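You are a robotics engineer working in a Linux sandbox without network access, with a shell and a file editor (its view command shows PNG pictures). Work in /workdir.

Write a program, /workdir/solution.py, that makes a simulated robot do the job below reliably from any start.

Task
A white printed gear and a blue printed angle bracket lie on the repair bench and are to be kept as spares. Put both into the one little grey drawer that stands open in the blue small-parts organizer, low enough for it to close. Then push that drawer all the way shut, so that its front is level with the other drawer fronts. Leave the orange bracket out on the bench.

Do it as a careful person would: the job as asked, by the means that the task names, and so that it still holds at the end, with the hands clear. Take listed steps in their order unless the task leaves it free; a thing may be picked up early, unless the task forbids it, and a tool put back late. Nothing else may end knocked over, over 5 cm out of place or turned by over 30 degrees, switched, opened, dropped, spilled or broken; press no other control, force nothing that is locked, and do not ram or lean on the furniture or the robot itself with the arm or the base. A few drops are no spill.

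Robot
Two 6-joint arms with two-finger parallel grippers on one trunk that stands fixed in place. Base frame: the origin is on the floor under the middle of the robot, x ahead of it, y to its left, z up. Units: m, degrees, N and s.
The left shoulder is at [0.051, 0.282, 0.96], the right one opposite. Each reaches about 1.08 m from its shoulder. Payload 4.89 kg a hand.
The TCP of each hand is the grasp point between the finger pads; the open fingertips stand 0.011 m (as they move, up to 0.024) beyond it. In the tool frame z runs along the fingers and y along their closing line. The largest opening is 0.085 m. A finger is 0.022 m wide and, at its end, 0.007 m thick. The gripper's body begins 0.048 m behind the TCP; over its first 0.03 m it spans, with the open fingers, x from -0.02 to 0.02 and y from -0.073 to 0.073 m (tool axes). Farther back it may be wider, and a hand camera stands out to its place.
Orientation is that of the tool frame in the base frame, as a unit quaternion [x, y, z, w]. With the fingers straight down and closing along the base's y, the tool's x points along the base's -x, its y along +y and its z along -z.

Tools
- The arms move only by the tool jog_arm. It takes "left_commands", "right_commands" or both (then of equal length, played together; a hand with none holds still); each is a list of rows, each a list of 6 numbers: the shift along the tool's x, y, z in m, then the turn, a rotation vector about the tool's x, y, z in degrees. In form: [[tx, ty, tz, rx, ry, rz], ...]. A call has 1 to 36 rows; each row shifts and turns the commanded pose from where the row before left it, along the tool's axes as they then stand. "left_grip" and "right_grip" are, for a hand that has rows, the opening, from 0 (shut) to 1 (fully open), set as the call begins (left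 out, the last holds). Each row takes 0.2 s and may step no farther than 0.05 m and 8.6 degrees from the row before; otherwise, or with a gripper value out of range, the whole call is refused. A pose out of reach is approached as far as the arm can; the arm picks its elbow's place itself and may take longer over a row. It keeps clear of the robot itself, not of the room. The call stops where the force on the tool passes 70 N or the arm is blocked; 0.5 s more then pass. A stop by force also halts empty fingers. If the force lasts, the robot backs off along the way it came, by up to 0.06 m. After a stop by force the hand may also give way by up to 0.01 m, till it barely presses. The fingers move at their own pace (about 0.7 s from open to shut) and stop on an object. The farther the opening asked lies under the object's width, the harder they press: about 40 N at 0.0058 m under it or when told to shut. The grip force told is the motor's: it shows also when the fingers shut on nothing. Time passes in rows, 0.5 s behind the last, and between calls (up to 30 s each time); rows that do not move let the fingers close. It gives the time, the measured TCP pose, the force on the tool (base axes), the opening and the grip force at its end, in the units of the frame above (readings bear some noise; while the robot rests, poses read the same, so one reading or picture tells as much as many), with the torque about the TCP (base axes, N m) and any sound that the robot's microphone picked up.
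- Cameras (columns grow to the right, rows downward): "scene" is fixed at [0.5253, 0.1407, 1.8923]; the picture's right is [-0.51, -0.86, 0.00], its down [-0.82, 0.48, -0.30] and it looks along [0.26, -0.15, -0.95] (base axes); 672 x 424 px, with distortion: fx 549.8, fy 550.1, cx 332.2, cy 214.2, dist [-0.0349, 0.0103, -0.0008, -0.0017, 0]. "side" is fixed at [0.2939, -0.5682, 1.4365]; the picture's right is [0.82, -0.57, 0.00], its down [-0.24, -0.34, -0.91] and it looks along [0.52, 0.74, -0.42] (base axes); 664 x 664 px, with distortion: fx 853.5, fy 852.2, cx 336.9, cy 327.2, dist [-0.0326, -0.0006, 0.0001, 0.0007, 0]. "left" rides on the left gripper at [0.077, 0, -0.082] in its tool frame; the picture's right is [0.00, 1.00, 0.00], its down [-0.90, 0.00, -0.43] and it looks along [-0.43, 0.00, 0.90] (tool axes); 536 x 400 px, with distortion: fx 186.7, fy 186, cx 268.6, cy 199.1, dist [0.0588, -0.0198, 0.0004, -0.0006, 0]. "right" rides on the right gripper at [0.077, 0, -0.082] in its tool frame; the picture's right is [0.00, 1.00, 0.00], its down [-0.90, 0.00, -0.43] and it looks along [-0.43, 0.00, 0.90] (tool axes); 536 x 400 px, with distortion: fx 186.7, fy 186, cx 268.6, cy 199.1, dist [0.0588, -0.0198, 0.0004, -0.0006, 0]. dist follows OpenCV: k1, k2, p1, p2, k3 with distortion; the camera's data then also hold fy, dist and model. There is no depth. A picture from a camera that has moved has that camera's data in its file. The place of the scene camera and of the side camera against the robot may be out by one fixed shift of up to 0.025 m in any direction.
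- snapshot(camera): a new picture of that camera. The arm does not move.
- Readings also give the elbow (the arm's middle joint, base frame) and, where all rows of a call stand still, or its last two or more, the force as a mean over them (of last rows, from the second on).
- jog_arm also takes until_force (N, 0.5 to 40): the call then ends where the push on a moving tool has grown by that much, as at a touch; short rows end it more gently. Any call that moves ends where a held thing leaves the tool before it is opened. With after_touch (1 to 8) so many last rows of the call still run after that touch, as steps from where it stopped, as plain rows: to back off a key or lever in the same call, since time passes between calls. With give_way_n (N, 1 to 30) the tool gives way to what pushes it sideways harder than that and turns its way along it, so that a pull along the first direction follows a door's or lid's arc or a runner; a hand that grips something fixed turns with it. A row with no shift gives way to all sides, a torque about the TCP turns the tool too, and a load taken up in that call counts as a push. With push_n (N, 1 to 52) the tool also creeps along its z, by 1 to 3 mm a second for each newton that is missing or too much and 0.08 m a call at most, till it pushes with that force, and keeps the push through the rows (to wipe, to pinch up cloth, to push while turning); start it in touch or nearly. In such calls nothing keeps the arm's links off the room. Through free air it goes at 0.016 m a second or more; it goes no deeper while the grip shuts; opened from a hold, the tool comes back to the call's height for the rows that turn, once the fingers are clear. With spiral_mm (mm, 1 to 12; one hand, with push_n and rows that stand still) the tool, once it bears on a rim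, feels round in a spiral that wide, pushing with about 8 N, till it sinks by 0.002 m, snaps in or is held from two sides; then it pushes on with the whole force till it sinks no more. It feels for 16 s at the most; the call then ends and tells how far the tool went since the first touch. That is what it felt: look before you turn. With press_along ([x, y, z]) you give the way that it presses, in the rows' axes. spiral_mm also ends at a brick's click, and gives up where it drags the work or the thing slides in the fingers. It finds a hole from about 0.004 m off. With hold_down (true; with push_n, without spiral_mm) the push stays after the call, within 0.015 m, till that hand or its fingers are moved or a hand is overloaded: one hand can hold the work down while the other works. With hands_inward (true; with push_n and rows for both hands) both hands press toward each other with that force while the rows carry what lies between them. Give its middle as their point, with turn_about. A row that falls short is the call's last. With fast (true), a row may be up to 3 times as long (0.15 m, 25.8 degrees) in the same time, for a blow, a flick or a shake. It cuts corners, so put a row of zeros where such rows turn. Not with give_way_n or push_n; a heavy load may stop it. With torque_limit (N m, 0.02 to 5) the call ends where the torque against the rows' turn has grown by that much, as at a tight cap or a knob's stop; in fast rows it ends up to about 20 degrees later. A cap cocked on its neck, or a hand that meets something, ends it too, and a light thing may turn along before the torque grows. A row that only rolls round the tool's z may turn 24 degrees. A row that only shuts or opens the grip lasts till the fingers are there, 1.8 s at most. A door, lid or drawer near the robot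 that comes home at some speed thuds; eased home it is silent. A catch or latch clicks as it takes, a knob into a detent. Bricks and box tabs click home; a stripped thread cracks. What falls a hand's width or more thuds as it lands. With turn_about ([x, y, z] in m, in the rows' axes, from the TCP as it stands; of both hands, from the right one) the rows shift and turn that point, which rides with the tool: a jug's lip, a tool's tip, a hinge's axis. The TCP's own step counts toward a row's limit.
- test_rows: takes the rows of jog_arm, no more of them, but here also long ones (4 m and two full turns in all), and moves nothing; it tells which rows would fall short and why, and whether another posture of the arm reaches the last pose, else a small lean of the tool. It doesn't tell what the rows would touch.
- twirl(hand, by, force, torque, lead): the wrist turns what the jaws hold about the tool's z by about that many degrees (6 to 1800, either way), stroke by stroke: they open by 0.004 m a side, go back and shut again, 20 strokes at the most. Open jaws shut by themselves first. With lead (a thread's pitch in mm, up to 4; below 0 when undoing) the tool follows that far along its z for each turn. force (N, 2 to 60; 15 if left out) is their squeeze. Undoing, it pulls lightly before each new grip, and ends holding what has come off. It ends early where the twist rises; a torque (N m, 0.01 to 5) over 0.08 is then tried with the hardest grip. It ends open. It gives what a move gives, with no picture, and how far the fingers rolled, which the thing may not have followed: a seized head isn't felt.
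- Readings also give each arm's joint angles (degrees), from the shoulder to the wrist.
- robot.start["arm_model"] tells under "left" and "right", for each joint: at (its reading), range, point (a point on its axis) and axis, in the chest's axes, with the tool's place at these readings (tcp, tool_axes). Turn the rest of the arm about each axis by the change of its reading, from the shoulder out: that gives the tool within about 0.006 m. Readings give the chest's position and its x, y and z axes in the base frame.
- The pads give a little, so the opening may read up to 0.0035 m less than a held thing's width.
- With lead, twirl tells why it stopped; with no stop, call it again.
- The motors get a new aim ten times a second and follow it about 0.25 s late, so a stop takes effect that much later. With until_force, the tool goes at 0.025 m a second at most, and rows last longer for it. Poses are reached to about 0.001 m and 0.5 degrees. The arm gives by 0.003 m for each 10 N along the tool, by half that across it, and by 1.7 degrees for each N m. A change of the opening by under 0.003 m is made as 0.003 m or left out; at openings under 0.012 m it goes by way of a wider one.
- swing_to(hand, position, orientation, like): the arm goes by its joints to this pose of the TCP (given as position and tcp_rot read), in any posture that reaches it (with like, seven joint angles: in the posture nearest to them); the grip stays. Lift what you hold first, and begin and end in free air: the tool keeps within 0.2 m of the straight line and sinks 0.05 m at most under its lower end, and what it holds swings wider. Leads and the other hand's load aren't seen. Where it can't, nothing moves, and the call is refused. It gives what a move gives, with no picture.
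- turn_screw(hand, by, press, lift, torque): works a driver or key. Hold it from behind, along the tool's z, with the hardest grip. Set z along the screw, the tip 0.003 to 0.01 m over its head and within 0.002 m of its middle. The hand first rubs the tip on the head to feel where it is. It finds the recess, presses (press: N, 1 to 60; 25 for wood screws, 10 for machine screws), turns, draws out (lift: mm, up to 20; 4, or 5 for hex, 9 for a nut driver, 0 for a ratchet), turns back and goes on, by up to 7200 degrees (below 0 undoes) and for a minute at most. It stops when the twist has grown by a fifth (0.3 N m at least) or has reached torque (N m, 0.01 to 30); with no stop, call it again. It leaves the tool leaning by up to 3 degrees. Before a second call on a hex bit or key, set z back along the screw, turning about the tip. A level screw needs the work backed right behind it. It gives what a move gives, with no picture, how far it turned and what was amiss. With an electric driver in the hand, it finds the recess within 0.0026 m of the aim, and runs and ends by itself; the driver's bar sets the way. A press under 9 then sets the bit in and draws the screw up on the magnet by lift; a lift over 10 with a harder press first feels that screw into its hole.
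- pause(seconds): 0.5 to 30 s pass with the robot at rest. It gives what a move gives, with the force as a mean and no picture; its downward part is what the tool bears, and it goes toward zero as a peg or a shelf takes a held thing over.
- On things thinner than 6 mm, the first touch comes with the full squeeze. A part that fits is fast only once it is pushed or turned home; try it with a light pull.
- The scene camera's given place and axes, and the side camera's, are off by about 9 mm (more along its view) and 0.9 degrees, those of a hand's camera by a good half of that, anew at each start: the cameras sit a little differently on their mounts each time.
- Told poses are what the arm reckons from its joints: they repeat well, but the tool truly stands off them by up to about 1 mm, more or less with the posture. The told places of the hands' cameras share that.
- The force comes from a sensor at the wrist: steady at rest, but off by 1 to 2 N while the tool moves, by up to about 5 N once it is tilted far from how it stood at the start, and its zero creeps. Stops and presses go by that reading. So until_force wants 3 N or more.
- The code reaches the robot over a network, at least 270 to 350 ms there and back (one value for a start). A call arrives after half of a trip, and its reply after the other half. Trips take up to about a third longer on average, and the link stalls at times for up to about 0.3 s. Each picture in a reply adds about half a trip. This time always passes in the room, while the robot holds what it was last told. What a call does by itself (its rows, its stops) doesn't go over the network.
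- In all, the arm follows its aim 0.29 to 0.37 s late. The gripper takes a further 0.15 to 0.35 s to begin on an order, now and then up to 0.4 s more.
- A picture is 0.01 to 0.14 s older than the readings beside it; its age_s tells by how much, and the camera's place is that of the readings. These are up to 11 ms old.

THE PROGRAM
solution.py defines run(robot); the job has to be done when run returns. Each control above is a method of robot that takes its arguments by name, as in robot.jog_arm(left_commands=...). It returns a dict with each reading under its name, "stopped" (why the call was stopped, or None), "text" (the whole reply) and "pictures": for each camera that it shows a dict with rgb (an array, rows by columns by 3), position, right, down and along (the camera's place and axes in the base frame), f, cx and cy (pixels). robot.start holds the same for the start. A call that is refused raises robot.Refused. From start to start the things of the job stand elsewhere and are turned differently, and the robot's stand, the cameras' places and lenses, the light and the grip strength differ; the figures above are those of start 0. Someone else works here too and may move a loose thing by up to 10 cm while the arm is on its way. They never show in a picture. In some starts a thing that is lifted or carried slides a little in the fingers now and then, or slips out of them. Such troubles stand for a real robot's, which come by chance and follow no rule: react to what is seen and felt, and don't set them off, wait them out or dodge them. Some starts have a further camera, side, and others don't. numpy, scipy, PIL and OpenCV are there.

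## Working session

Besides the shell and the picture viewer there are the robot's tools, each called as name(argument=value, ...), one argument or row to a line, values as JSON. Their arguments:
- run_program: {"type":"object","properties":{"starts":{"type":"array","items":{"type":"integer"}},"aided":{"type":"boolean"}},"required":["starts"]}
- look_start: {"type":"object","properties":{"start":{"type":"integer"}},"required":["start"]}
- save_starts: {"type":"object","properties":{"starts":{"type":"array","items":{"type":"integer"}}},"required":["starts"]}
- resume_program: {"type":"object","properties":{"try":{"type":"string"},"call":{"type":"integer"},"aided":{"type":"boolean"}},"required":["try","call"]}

Start 0 reads:
time_s: 0.0
left_position: [0.4978, 0.2577, 1.2297]
left_tcp_rot: [0.001, 1.0, 0.0, 0.0]
left_wrist_force: [0.0, 0.0, 0.0]
left_ft_torque: [0.0, 0.0, 0.0]
left_width: 0.0851
left_grasp_force: 0.1
left_joint angles: [3.6, -4.7, 0.0, 81.7, 77.0, 90.0, 3.6]
left_elbow: [0.025, 0.4151, 1.3839]
right_position: [0.4617, -0.1074, 1.195]
right_tcp_rot: [0.0, 1.0, 0.0, 0.0]
right_wrist_force: [0.0, 0.0, 0.0]
right_ft_torque: [0.0, 0.0, 0.0]
right_width: 0.0851
right_grasp_force: 0.1
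right_joint angles: [22.7, 0.4, 0.0, 82.0, 82.3, 90.0, 22.6]
right_elbow: [0.0602, -0.413, 1.3849]
chest position: [0.0002, -0.0001, 0.96]
chest axes: [[1.0, -0.0004, 0.0], [0.0004, 1.0, 0.0], [0.0, 0.0, 1.0]]
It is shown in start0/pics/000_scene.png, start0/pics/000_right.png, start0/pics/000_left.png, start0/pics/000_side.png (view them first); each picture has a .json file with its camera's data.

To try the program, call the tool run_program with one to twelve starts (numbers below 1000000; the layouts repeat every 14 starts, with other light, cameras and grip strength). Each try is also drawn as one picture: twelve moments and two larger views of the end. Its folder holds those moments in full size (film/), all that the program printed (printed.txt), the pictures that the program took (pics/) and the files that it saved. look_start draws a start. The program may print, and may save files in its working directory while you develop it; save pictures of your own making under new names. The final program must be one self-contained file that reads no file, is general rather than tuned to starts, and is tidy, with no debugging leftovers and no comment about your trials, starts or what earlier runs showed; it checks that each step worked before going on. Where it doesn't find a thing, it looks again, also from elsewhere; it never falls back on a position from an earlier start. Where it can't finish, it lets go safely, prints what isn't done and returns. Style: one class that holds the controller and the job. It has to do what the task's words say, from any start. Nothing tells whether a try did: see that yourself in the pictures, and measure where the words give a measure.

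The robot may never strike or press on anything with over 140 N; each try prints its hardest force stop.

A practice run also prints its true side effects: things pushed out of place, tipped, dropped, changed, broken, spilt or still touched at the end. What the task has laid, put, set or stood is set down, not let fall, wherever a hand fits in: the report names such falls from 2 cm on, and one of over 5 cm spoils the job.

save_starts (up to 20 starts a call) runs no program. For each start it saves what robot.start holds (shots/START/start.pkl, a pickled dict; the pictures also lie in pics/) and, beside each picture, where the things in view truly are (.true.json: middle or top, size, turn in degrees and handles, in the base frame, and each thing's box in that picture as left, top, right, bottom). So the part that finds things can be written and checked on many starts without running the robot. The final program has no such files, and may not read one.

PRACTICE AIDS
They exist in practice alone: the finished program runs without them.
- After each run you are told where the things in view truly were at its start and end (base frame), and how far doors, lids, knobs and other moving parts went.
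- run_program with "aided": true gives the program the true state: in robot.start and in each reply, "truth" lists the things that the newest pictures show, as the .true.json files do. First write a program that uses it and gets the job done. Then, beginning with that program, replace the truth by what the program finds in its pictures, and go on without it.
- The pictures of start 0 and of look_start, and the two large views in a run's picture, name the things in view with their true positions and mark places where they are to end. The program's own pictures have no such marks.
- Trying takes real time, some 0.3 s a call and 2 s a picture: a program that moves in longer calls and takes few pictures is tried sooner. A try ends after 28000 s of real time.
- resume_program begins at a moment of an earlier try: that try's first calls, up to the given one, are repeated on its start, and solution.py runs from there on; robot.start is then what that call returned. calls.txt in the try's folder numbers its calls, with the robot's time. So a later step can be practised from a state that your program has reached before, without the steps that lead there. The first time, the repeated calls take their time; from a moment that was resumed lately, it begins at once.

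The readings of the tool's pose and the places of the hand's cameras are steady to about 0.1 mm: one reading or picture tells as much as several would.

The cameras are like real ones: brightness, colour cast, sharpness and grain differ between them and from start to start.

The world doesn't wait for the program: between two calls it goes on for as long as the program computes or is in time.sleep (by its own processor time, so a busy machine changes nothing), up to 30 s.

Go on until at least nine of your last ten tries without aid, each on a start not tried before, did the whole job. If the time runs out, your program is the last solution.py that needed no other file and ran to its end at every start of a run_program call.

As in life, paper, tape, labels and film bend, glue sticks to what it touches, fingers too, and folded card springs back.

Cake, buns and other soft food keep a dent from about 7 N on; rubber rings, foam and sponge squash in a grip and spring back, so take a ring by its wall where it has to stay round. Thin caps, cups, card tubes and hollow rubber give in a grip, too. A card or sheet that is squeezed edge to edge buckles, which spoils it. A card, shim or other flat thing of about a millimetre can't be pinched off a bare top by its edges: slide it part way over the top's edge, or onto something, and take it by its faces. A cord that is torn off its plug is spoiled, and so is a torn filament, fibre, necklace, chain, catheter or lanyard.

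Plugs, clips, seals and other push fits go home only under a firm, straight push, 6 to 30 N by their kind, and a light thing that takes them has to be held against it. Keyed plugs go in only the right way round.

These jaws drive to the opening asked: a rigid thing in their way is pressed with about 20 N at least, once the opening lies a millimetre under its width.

```bash
cd /workdir; ls -laR . | head -50; cat start0/pics/*.json; nproc; free -g; python3 -c "import cv2, scipy, numpy; print(cv2.__version__, scipy.__version__, numpy.__version__)"
```

```text
.:
total 16
drwxr-xr-x  4 agent agent 4096 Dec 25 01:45 .
drwxr-xr-x 22 root  root  4096 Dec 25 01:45 ..
drwxr-xr-x  2 agent agent 4096 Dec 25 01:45 pics
drwxr-xr-x  3 agent agent 4096 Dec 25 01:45 start0

./pics:
total 8
drwxr-xr-x 2 agent agent 4096 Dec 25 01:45 .
drwxr-xr-x 4 agent agent 4096 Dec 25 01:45 ..

./start0:
total 12
drwxr-xr-x 3 agent agent 4096 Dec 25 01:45 .
drwxr-xr-x 4 agent agent 4096 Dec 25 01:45 ..
drwxr-xr-x 2 agent agent 4096 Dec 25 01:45 pics

./start0/pics:
total 1680
drwxr-xr-x 2 agent agent   4096 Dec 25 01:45 .
drwxr-xr-x 3 agent agent   4096 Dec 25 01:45 ..
-rw-r--r-- 1 agent agent    272 Jan  1  1970 000_left.json
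-rw-r--r-- 1 agent agent 270676 Jan  1  1970 000_left.png
-rw-r--r-- 1 agent agent    272 Jan  1  1970 000_right.json
-rw-r--r-- 1 agent agent 295714 Jan  1  1970 000_right.png
-rw-r--r-- 1 agent agent    276 Jan  1  1970 000_scene.json
-rw-r--r-- 1 agent agent 423961 Jan  1  1970 000_scene.png
-rw-r--r-- 1 agent agent    278 Jan  1  1970 000_side.json
-rw-r--r-- 1 agent agent 696255 Jan  1  1970 000_side.png
{"position": [0.4201, 0.2575, 1.3108], "right": [0.0003, 1.0, -0.0007], "down": [0.9025, 0.0, 0.4307], "along": [0.4307, -0.0008, -0.9025], "f": 186.7, "cx": 268.6, "cy": 199.1, "fy": 186.0, "dist": [0.0588, -0.0198, 0.0004, -0.0006, 0], "model": "radial", "age_s": 0.026}{"position": [0.384, -0.1078, 1.2761], "right": [-0.0015, 1.0, -0.0008], "down": [0.9029, 0.0017, 0.4299], "along": [0.4299, -0.0, -0.9029], "f": 186.7, "cx": 268.6, "cy": 199.1, "fy": 186.0, "dist": [0.0588, -0.0198, 0.0004, -0.0006, 0], "model": "radial", "age_s": 0.03}{"position": [0.5253, 0.1407, 1.8923], "right": [-0.5056, -0.8628, 0.0], "down": [-0.8239, 0.4828, -0.2966], "along": [0.2559, -0.15, -0.955], "f": 549.8, "cx": 332.2, "cy": 214.2, "fy": 550.1, "dist": [-0.0349, 0.0103, -0.0008, -0.0017, 0], "model": "radial", "age_s": 0.041}{"position": [0.2939, -0.5682, 1.4365], "right": [0.8188, -0.5741, 0.0], "down": [-0.2414, -0.3442, -0.9073], "along": [0.5209, 0.7429, -0.4204], "f": 853.5, "cx": 336.9, "cy": 327.2, "fy": 852.2, "dist": [-0.0326, -0.0006, 0.0001, 0.0007, 0], "model": "radial", "age_s": 0.038}2
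               total        used        free      shared  buff/cache   available
Mem:               3           0           3           0           0           3
Swap:              0           0           0
4.12.0 1.16.1 2.3.5
```

View /workdir/start0/pics/000_scene.png

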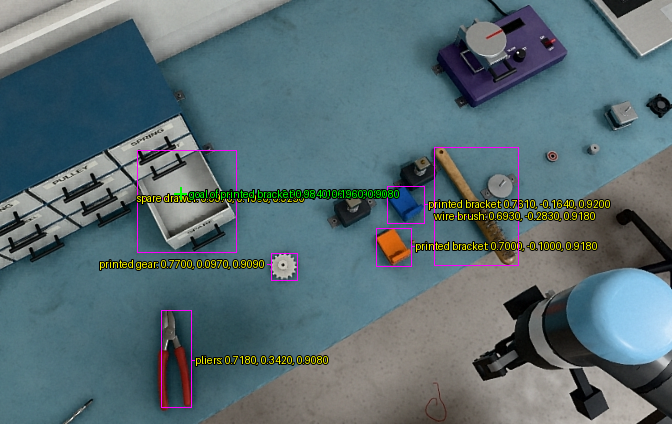

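View /workdir/start0/pics/000_side.png

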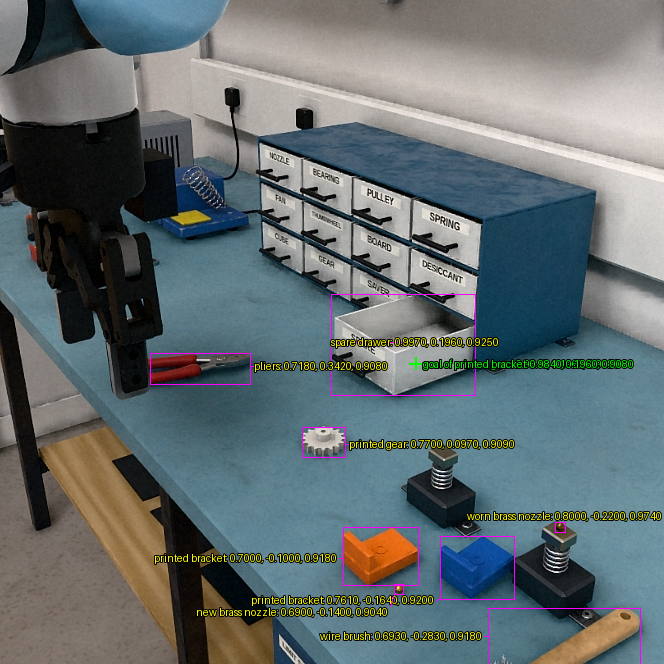

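View /workdir/start0/pics/000_left.png

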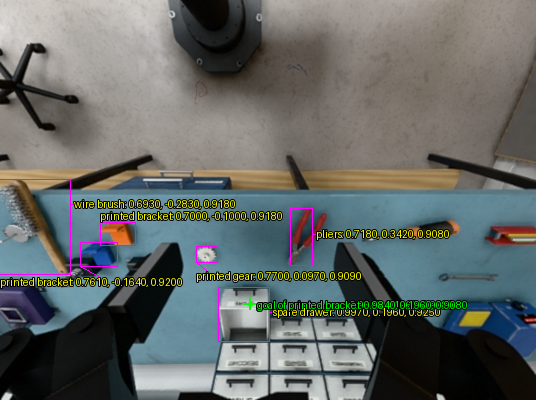

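View /workdir/start0/pics/000_right.png

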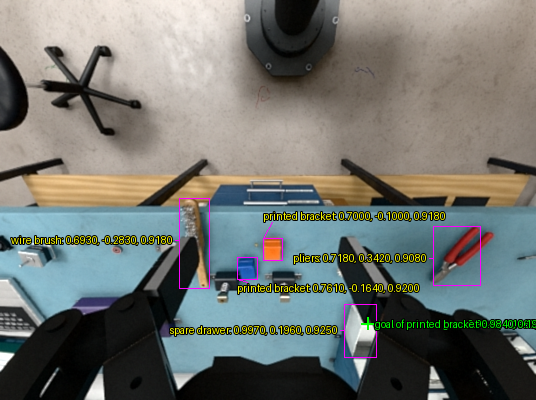

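save_starts(
  starts=[0,1,2,3,4,5,6,7,8,9,10,11,12,13,14,15,16,17,18,19],
)

```text
shots/0: start.pkl, pics/000_scene.true.json, pics/000_right.true.json, pics/000_left.true.json, pics/000_side.true.json
shots/1: start.pkl, pics/000_scene.true.json, pics/000_right.true.json, pics/000_left.true.json, pics/000_side.true.json
shots/2: start.pkl, pics/000_scene.true.json, pics/000_right.true.json, pics/000_left.true.json, pics/000_side.true.json
shots/3: start.pkl, pics/000_scene.true.json, pics/000_right.true.json, pics/000_left.true.json, pics/000_side.true.json
shots/4: start.pkl, pics/000_scene.true.json, pics/000_right.true.json, pics/000_left.true.json, pics/000_side.true.json
shots/5: start.pkl, pics/000_scene.true.json, pics/000_right.true.json, pics/000_left.true.json, pics/000_side.true.json
shots/6: start.pkl, pics/000_scene.true.json, pics/000_right.true.json, pics/000_left.true.json, pics/000_side.true.json
shots/7: start.pkl, pics/000_scene.true.json, pics/000_right.true.json, pics/000_left.true.json, pics/000_side.true.json
shots/8: start.pkl, pics/000_scene.true.json, pics/000_right.true.json, pics/000_left.true.json, pics/000_side.true.json
shots/9: start.pkl, pics/000_scene.true.json, pics/000_right.true.json, pics/000_left.true.json, pics/000_side.true.json
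shots/10: start.pkl, pics/000_scene.true.json, pics/000_right.true.json, pics/000_left.true.json, pics/000_side.true.json
shots/11: start.pkl, pics/000_scene.true.json, pics/000_right.true.json, pics/000_left.true.json, pics/000_side.true.json
shots/12: start.pkl, pics/000_scene.true.json, pics/000_right.true.json, pics/000_left.true.json, pics/000_side.true.json
shots/13: start.pkl, pics/000_scene.true.json, pics/000_right.true.json, pics/000_left.true.json, pics/000_side.true.json
shots/14: start.pkl, pics/000_scene.true.json, pics/000_right.true.json, pics/000_left.true.json, pics/000_side.true.json
shots/15: start.pkl, pics/000_scene.true.json, pics/000_right.true.json, pics/000_left.true.json, pics/000_side.true.json
shots/16: start.pkl, pics/000_scene.true.json, pics/000_right.true.json, pics/000_left.true.json, pics/000_side.true.json
shots/17: start.pkl, pics/000_scene.true.json, pics/000_right.true.json, pics/000_left.true.json, pics/000_side.true.json
shots/18: start.pkl, pics/000_scene.true.json, pics/000_right.true.json, pics/000_left.true.json, pics/000_side.true.json
shots/19: start.pkl, pics/000_scene.true.json, pics/000_right.true.json, pics/000_left.true.json, pics/000_side.true.json
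```

```bash
cd /workdir; ls shots/0 shots/0/pics; python3 -c "
import json
for c in ['scene','side','left','right']:
    print(c); print(json.dumps(json.load(open('shots/0/pics/000_%s.true.json'%c))))
import pickle
s=pickle.load(open('shots/0/start.pkl','rb'))
for k,v in s.items():
    if k=='pictures':
        for c,p in v.items(): print(c,{a:(b if a!='rgb' else b.shape) for a,b in p.items()})
    else: print(k,repr(v))
"
```

```text
shots/0:
pics
start.pkl

shots/0/pics:
000_left.json
000_left.png
000_left.true.json
000_right.json
000_right.png
000_right.true.json
000_scene.json
000_scene.png
000_scene.true.json
000_side.json
000_side.png
000_side.true.json
scene
{"time_s": 0.0, "things": [{"name": "printed gear", "centre": [0.77, 0.097, 0.909], "size": [0.049, 0.049, 0.018], "yaw": 107.0, "tilt": 0, "foot_top_z": [0.9, 0.918], "box": [271, 253, 297, 280]}, {"name": "spare compartment", "top": [0.984, 0.196, 0.908], "size": [0.118, 0.152], "yaw": -90.0}, {"name": "printed bracket", "centre": [0.761, -0.164, 0.92], "size": [0.06, 0.04, 0.036], "yaw": -175.0, "tilt": 3, "foot_top_z": [0.9, 0.939], "box": [387, 186, 424, 223]}, {"name": "spare drawer", "centre": [0.997, 0.196, 0.925], "handles": [[0.876, 0.196, 0.927]], "moves": "slides", "axis": [-1.0, 0.0, 0.0], "now": 0.13, "shut_open": [0.0, 0.16], "box": [137, 150, 236, 252]}, {"name": "printed bracket", "centre": [0.7, -0.1, 0.918], "size": [0.06, 0.04, 0.036], "yaw": 180.0, "tilt": 0, "foot_top_z": [0.9, 0.936], "box": [376, 228, 411, 266]}, {"name": "new brass nozzle", "centre": [0.69, -0.14, 0.904], "size": [0.008, 0.007, 0.008], "yaw": 180.0, "tilt": 0, "foot_top_z": [0.9, 0.908]}, {"name": "wire brush", "centre": [0.693, -0.283, 0.918], "size": [0.266, 0.03, 0.04], "yaw": 178.0, "tilt": 178, "foot_top_z": [0.895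, 0.941], "handles": [[0.769, -0.285, 0.906]], "box": [434, 147, 518, 265]}, {"name": "pliers", "centre": [0.718, 0.342, 0.908], "size": [0.173, 0.04, 0.016], "yaw": -20.0, "tilt": 1, "foot_top_z": [0.898, 0.917], "handles": [[0.683, 0.363, 0.907]], "box": [161, 310, 191, 407]}, {"name": "worn brass nozzle", "centre": [0.8, -0.22, 0.974], "size": [0.008, 0.007, 0.008], "yaw": -90.0, "tilt": 0, "foot_top_z": [0.97, 0.978]}]}
side
{"time_s": 0.0, "things": [{"name": "printed gear", "centre": [0.77, 0.097, 0.909], "size": [0.049, 0.049, 0.018], "yaw": 107.0, "tilt": 0, "foot_top_z": [0.9, 0.918], "box": [302, 427, 345, 457]}, {"name": "spare compartment", "top": [0.984, 0.196, 0.908], "size": [0.118, 0.152], "yaw": -90.0}, {"name": "printed bracket", "centre": [0.761, -0.164, 0.92], "size": [0.06, 0.04, 0.036], "yaw": -175.0, "tilt": 3, "foot_top_z": [0.9, 0.939], "box": [440, 536, 514, 599]}, {"name": "spare drawer", "centre": [0.997, 0.196, 0.925], "handles": [[0.876, 0.196, 0.927]], "moves": "slides", "axis": [-1.0, 0.0, 0.0], "now": 0.13, "shut_open": [0.0, 0.16], "box": [331, 294, 475, 395]}, {"name": "printed bracket", "centre": [0.7, -0.1, 0.918], "size": [0.06, 0.04, 0.036], "yaw": 180.0, "tilt": 0, "foot_top_z": [0.9, 0.936], "box": [343, 527, 418, 585]}, {"name": "new brass nozzle", "centre": [0.69, -0.14, 0.904], "size": [0.008, 0.007, 0.008], "yaw": 180.0, "tilt": 0, "foot_top_z": [0.9, 0.908], "box": [394, 584, 403, 594]}, {"name": "wire brush", "centre": [0.693, -0.283, 0.918], "size": [0.266, 0.03, 0.04], "yaw": 178.0, "tilt": 178, "foot_top_z": [0.895, 0.941], "handles": [[0.769, -0.285, 0.906]], "box": [488, 608, 640, 667]}, {"name": "pliers", "centre": [0.718, 0.342, 0.908], "size": [0.173, 0.04, 0.016], "yaw": -20.0, "tilt": 1, "foot_top_z": [0.898, 0.917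], "handles": [[0.683, 0.363, 0.907]], "box": [150, 353, 250, 384]}, {"name": "worn brass nozzle", "centre": [0.8, -0.22, 0.974], "size": [0.008, 0.007, 0.008], "yaw": -90.0, "tilt": 0, "foot_top_z": [0.97, 0.978], "box": [555, 522, 565, 532]}]}
left
{"time_s": 0.0, "things": [{"name": "printed gear", "centre": [0.77, 0.097, 0.909], "size": [0.049, 0.049, 0.018], "yaw": 107.0, "tilt": 0, "foot_top_z": [0.9, 0.918], "box": [196, 246, 217, 262]}, {"name": "spare compartment", "top": [0.984, 0.196, 0.908], "size": [0.118, 0.152], "yaw": -90.0}, {"name": "printed bracket", "centre": [0.761, -0.164, 0.92], "size": [0.06, 0.04, 0.036], "yaw": -175.0, "tilt": 3, "foot_top_z": [0.9, 0.939], "box": [80, 242, 117, 266]}, {"name": "spare drawer", "centre": [0.997, 0.196, 0.925], "handles": [[0.876, 0.196, 0.927]], "moves": "slides", "axis": [-1.0, 0.0, 0.0], "now": 0.13, "shut_open": [0.0, 0.16], "box": [218, 287, 269, 341]}, {"name": "printed bracket", "centre": [0.7, -0.1, 0.918], "size": [0.06, 0.04, 0.036], "yaw": 180.0, "tilt": 0, "foot_top_z": [0.9, 0.936], "box": [100, 222, 135, 245]}, {"name": "new brass nozzle", "centre": [0.69, -0.14, 0.904], "size": [0.008, 0.007, 0.008], "yaw": 180.0, "tilt": 0, "foot_top_z": [0.9, 0.908]}, {"name": "wire brush", "centre": [0.693, -0.283, 0.918], "size": [0.266, 0.03, 0.04], "yaw": 178.0, "tilt": 178, "foot_top_z": [0.895, 0.941], "handles": [[0.769, -0.285, 0.906]], "box": [-3, 179, 70, 274]}, {"name": "pliers", "centre": [0.718, 0.342, 0.908], "size": [0.173, 0.04, 0.016], "yaw": -20.0, "tilt": 1, "foot_top_z": [0.898, 0.917], "handles": [[0.683, 0.363, 0.907]], "box": [290, 208, 312, 265]}, {"name": "worn brass nozzle", "centre": [0.8, -0.22, 0.974], "size": [0.008, 0.007, 0.008], "yaw": -90.0, "tilt": 0, "foot_top_z": [0.97, 0.978]}]}
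right
{"time_s": 0.0, "things": [{"name": "printed gear", "centre": [0.77, 0.097, 0.909], "size": [0.049, 0.049, 0.018], "yaw": 107.0, "tilt": 0, "foot_top_z": [0.9, 0.918]}, {"name": "spare compartment", "top": [0.984, 0.196, 0.908], "size": [0.118, 0.152], "yaw": -90.0}, {"name": "printed bracket", "centre": [0.761, -0.164, 0.92], "size": [0.06, 0.04, 0.036], "yaw": -175.0, "tilt": 3, "foot_top_z": [0.9, 0.939], "box": [237, 257, 257, 279]}, {"name": "spare drawer", "centre": [0.997, 0.196, 0.925], "handles": [[0.876, 0.196, 0.927]], "moves": "slides", "axis": [-1.0, 0.0, 0.0], "now": 0.13, "shut_open": [0.0, 0.16], "box": [344, 304, 376, 357]}, {"name": "printed bracket", "centre": [0.7, -0.1, 0.918], "size": [0.06, 0.04, 0.036], "yaw": 180.0, "tilt": 0, "foot_top_z": [0.9, 0.936], "box": [263, 238, 282, 260]}, {"name": "new brass nozzle", "centre": [0.69, -0.14, 0.904], "size": [0.008, 0.007, 0.008], "yaw": 180.0, "tilt": 0, "foot_top_z": [0.9, 0.908]}, {"name": "wire brush", "centre": [0.693, -0.283, 0.918], "size": [0.266, 0.03, 0.04], "yaw": 178.0, "tilt": 178, "foot_top_z": [0.895, 0.941], "handles": [[0.769, -0.285, 0.906]], "box": [179, 198, 209, 288]}, {"name": "pliers", "centre": [0.718, 0.342, 0.908], "size": [0.173, 0.04, 0.016], "yaw": -20.0, "tilt": 1, "foot_top_z": [0.898, 0.917], "handles": [[0.683, 0.363, 0.907]], "box": [433, 226, 480, 285]}, {"name": "worn brass nozzle", "centre": [0.8, -0.22, 0.974], "size": [0.008, 0.007, 0.008], "yaw": -90.0, "tilt": 0, "foot_top_z": [0.97, 0.978]}]}
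stopped None
text 'time_s: 0.0\nleft_position: [0.4978, 0.2577, 1.2297]\nleft_tcp_rot: [0.001, 1.0, 0.0, 0.0]\nleft_wrist_force: [0.0, 0.0, 0.0]\nleft_ft_torque: [0.0, 0.0, 0.0]\nleft_width: 0.0851\nleft_grasp_force: 0.1\nleft_joint angles: [3.6, -4.7, 0.0, 81.7, 77.0, 90.0, 3.6]\nleft_elbow: [0.025, 0.4151, 1.3839]\nright_position: [0.4617, -0.1074, 1.195]\nright_tcp_rot: [0.0, 1.0, 0.0, 0.0]\nright_wrist_force: [0.0, 0.0, 0.0]\nright_ft_torque: [0.0, 0.0, 0.0]\nright_width: 0.0851\nright_grasp_force: 0.1\nright_joint angles: [22.7, 0.4, 0.0, 82.0, 82.3, 90.0, 22.6]\nright_elbow: [0.0602, -0.413, 1.3849]\nchest position: [0.0002, -0.0001, 0.96]\nchest axes: [[1.0, -0.0004, 0.0], [0.0004, 1.0, 0.0], [0.0, 0.0, 1.0]]'
time_s 0.0
left_position [0.4978, 0.2577, 1.2297]
left_tcp_rot [0.001, 1.0, 0.0, 0.0]
left_wrist_force [0.0, 0.0, 0.0]
left_ft_torque [0.0, 0.0, 0.0]
left_width 0.0851
left_grasp_force 0.1
left_joint angles [3.6, -4.7, 0.0, 81.7, 77.0, 90.0, 3.6]
left_elbow [0.025, 0.4151, 1.3839]
right_position [0.4617, -0.1074, 1.195]
right_tcp_rot [0.0, 1.0, 0.0, 0.0]
right_wrist_force [0.0, 0.0, 0.0]
right_ft_torque [0.0, 0.0, 0.0]
right_width 0.0851
right_grasp_force 0.1
right_joint angles [22.7, 0.4, 0.0, 82.0, 82.3, 90.0, 22.6]
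right_elbow [0.0602, -0.413, 1.3849]
chest position [0.0002, -0.0001, 0.96]
chest axes [[1.0, -0.0004, 0.0], [0.0004, 1.0, 0.0], [0.0, 0.0, 1.0]]
scene {'position': array([0.5253, 0.1407, 1.8923]), 'right': array([-0.5056, -0.8628,  0.    ]), 'down': array([-0.8239,  0.4828, -0.2966]), 'along': array([ 0.2559, -0.15  , -0.955 ]), 'f': 549.8, 'cx': 332.2, 'cy': 214.2, 'fy': 550.1, 'dist': array([-0.0349,  0.0103, -0.0008, -0.0017,  0.    ]), 'model': 'radial', 'age_s': 0.041, 'rgb': (424, 672, 3)}
right {'position': array([ 0.384 , -0.1078,  1.2761]), 'right': array([-1.5e-03,  1.0e+00, -8.0e-04]), 'down': array([0.9029, 0.0017, 0.4299]), 'along': array([ 0.4299, -0.    , -0.9029]), 'f': 186.7, 'cx': 268.6, 'cy': 199.1, 'fy': 186.0, 'dist': array([ 0.0588, -0.0198,  0.0004, -0.0006,  0.    ]), 'model': 'radial', 'age_s': 0.03, 'rgb': (400, 536, 3)}
left {'position': array([0.4201, 0.2575, 1.3108]), 'right': array([ 3.e-04,  1.e+00, -7.e-04]), 'down': array([0.9025, 0.    , 0.4307]), 'along': array([ 4.307e-01, -8.000e-04, -9.025e-01]), 'f': 186.7, 'cx': 268.6, 'cy': 199.1, 'fy': 186.0, 'dist': array([ 0.0588, -0.0198,  0.0004, -0.0006,  0.    ]), 'model': 'radial', 'age_s': 0.026, 'rgb': (400, 536, 3)}
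side {'position': array([ 0.2939, -0.5682,  1.4365]), 'right': array([ 0.8188, -0.5741,  0.    ]), 'down': array([-0.2414, -0.3442, -0.9073]), 'along': array([ 0.5209,  0.7429, -0.4204]), 'f': 853.5, 'cx': 336.9, 'cy': 327.2, 'fy': 852.2, 'dist': array([-0.0326, -0.0006,  0.0001,  0.0007,  0.    ]), 'model': 'radial', 'age_s': 0.038, 'rgb': (664, 664, 3)}
arm_model {'left': {'at': [3.64, -4.72, 0.0, 81.72, 77.01, 90.0, 3.61], 'range': [[-170.0, 170.0], [-95.0, 112.0], [0.0, 0.0], [2.0, 164.0], [-66.0, 273.0], [-170.0, 170.0], [-175.0, 175.0]], 'point': [[0.06, 0.42, 0.0], [0.0512, 0.2823, 0.0], [0.0512, 0.2823, 0.0], [0.0247, 0.4152, 0.4236], [0.4059, 0.391, 0.5117], [0.3978, 0.2642, 0.5117], [0.4976, 0.2579, 0.4118]], 'axis': [[0.0, 0.0, -1.0], [0.0635, 0.998, 0.0], [0.0, 0.0, 0.0], [0.0635, 0.998, 0.0], [-0.0635, -0.998, 0.0], [0.998, -0.0635, 0.0002], [-0.0002, -0.0001, 1.0]], 'slides': [False, False, False, False, False, False, False], 'tcp': [0.4976, 0.2579, 0.2697], 'tool_axes': [[-1.0, 0.0006, -0.0002], [0.0006, 1.0, 0.0001], [0.0002, 0.0001, -1.0]]}, 'right': {'at': [22.65, 0.37, 0.0, 81.98, 82.33, 89.97, 22.59], 'range': [[-170.0, 170.0], [-95.0, 112.0], [0.0, 0.0], [2.0, 164.0], [-66.0, 273.0], [-170.0, 170.0], [-175.0, 175.0]], 'point': [[0.06, -0.42, 0.0], [0.0068, -0.2926, 0.0], [0.0068, -0.2926, 0.0], [0.0598, -0.4125, 0.425], [0.4184, -0.2628, 0.4772], [0.3695, -0.1456, 0.4772], [0.4617, -0.1071, 0.3772]], 'axis': [[0.0, 0.0, 1.0], [-0.3852, 0.9228, 0.0], [0.0, 0.0, 0.0], [-0.3852, 0.9228, 0.0], [0.3852, -0.9228, 0.0], [-0.9228, -0.3852, 0.0003], [-0.0005, 0.0003, -1.0]], 'slides': [False, False, False, False, False, False, False], 'tcp': [0.4616, -0.107, 0.2351], 'tool_axes': [[-1.0, -0.001, 0.0004], [-0.001, 1.0, 0.0003], [-0.0005, 0.0003, -1.0]]}}
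```

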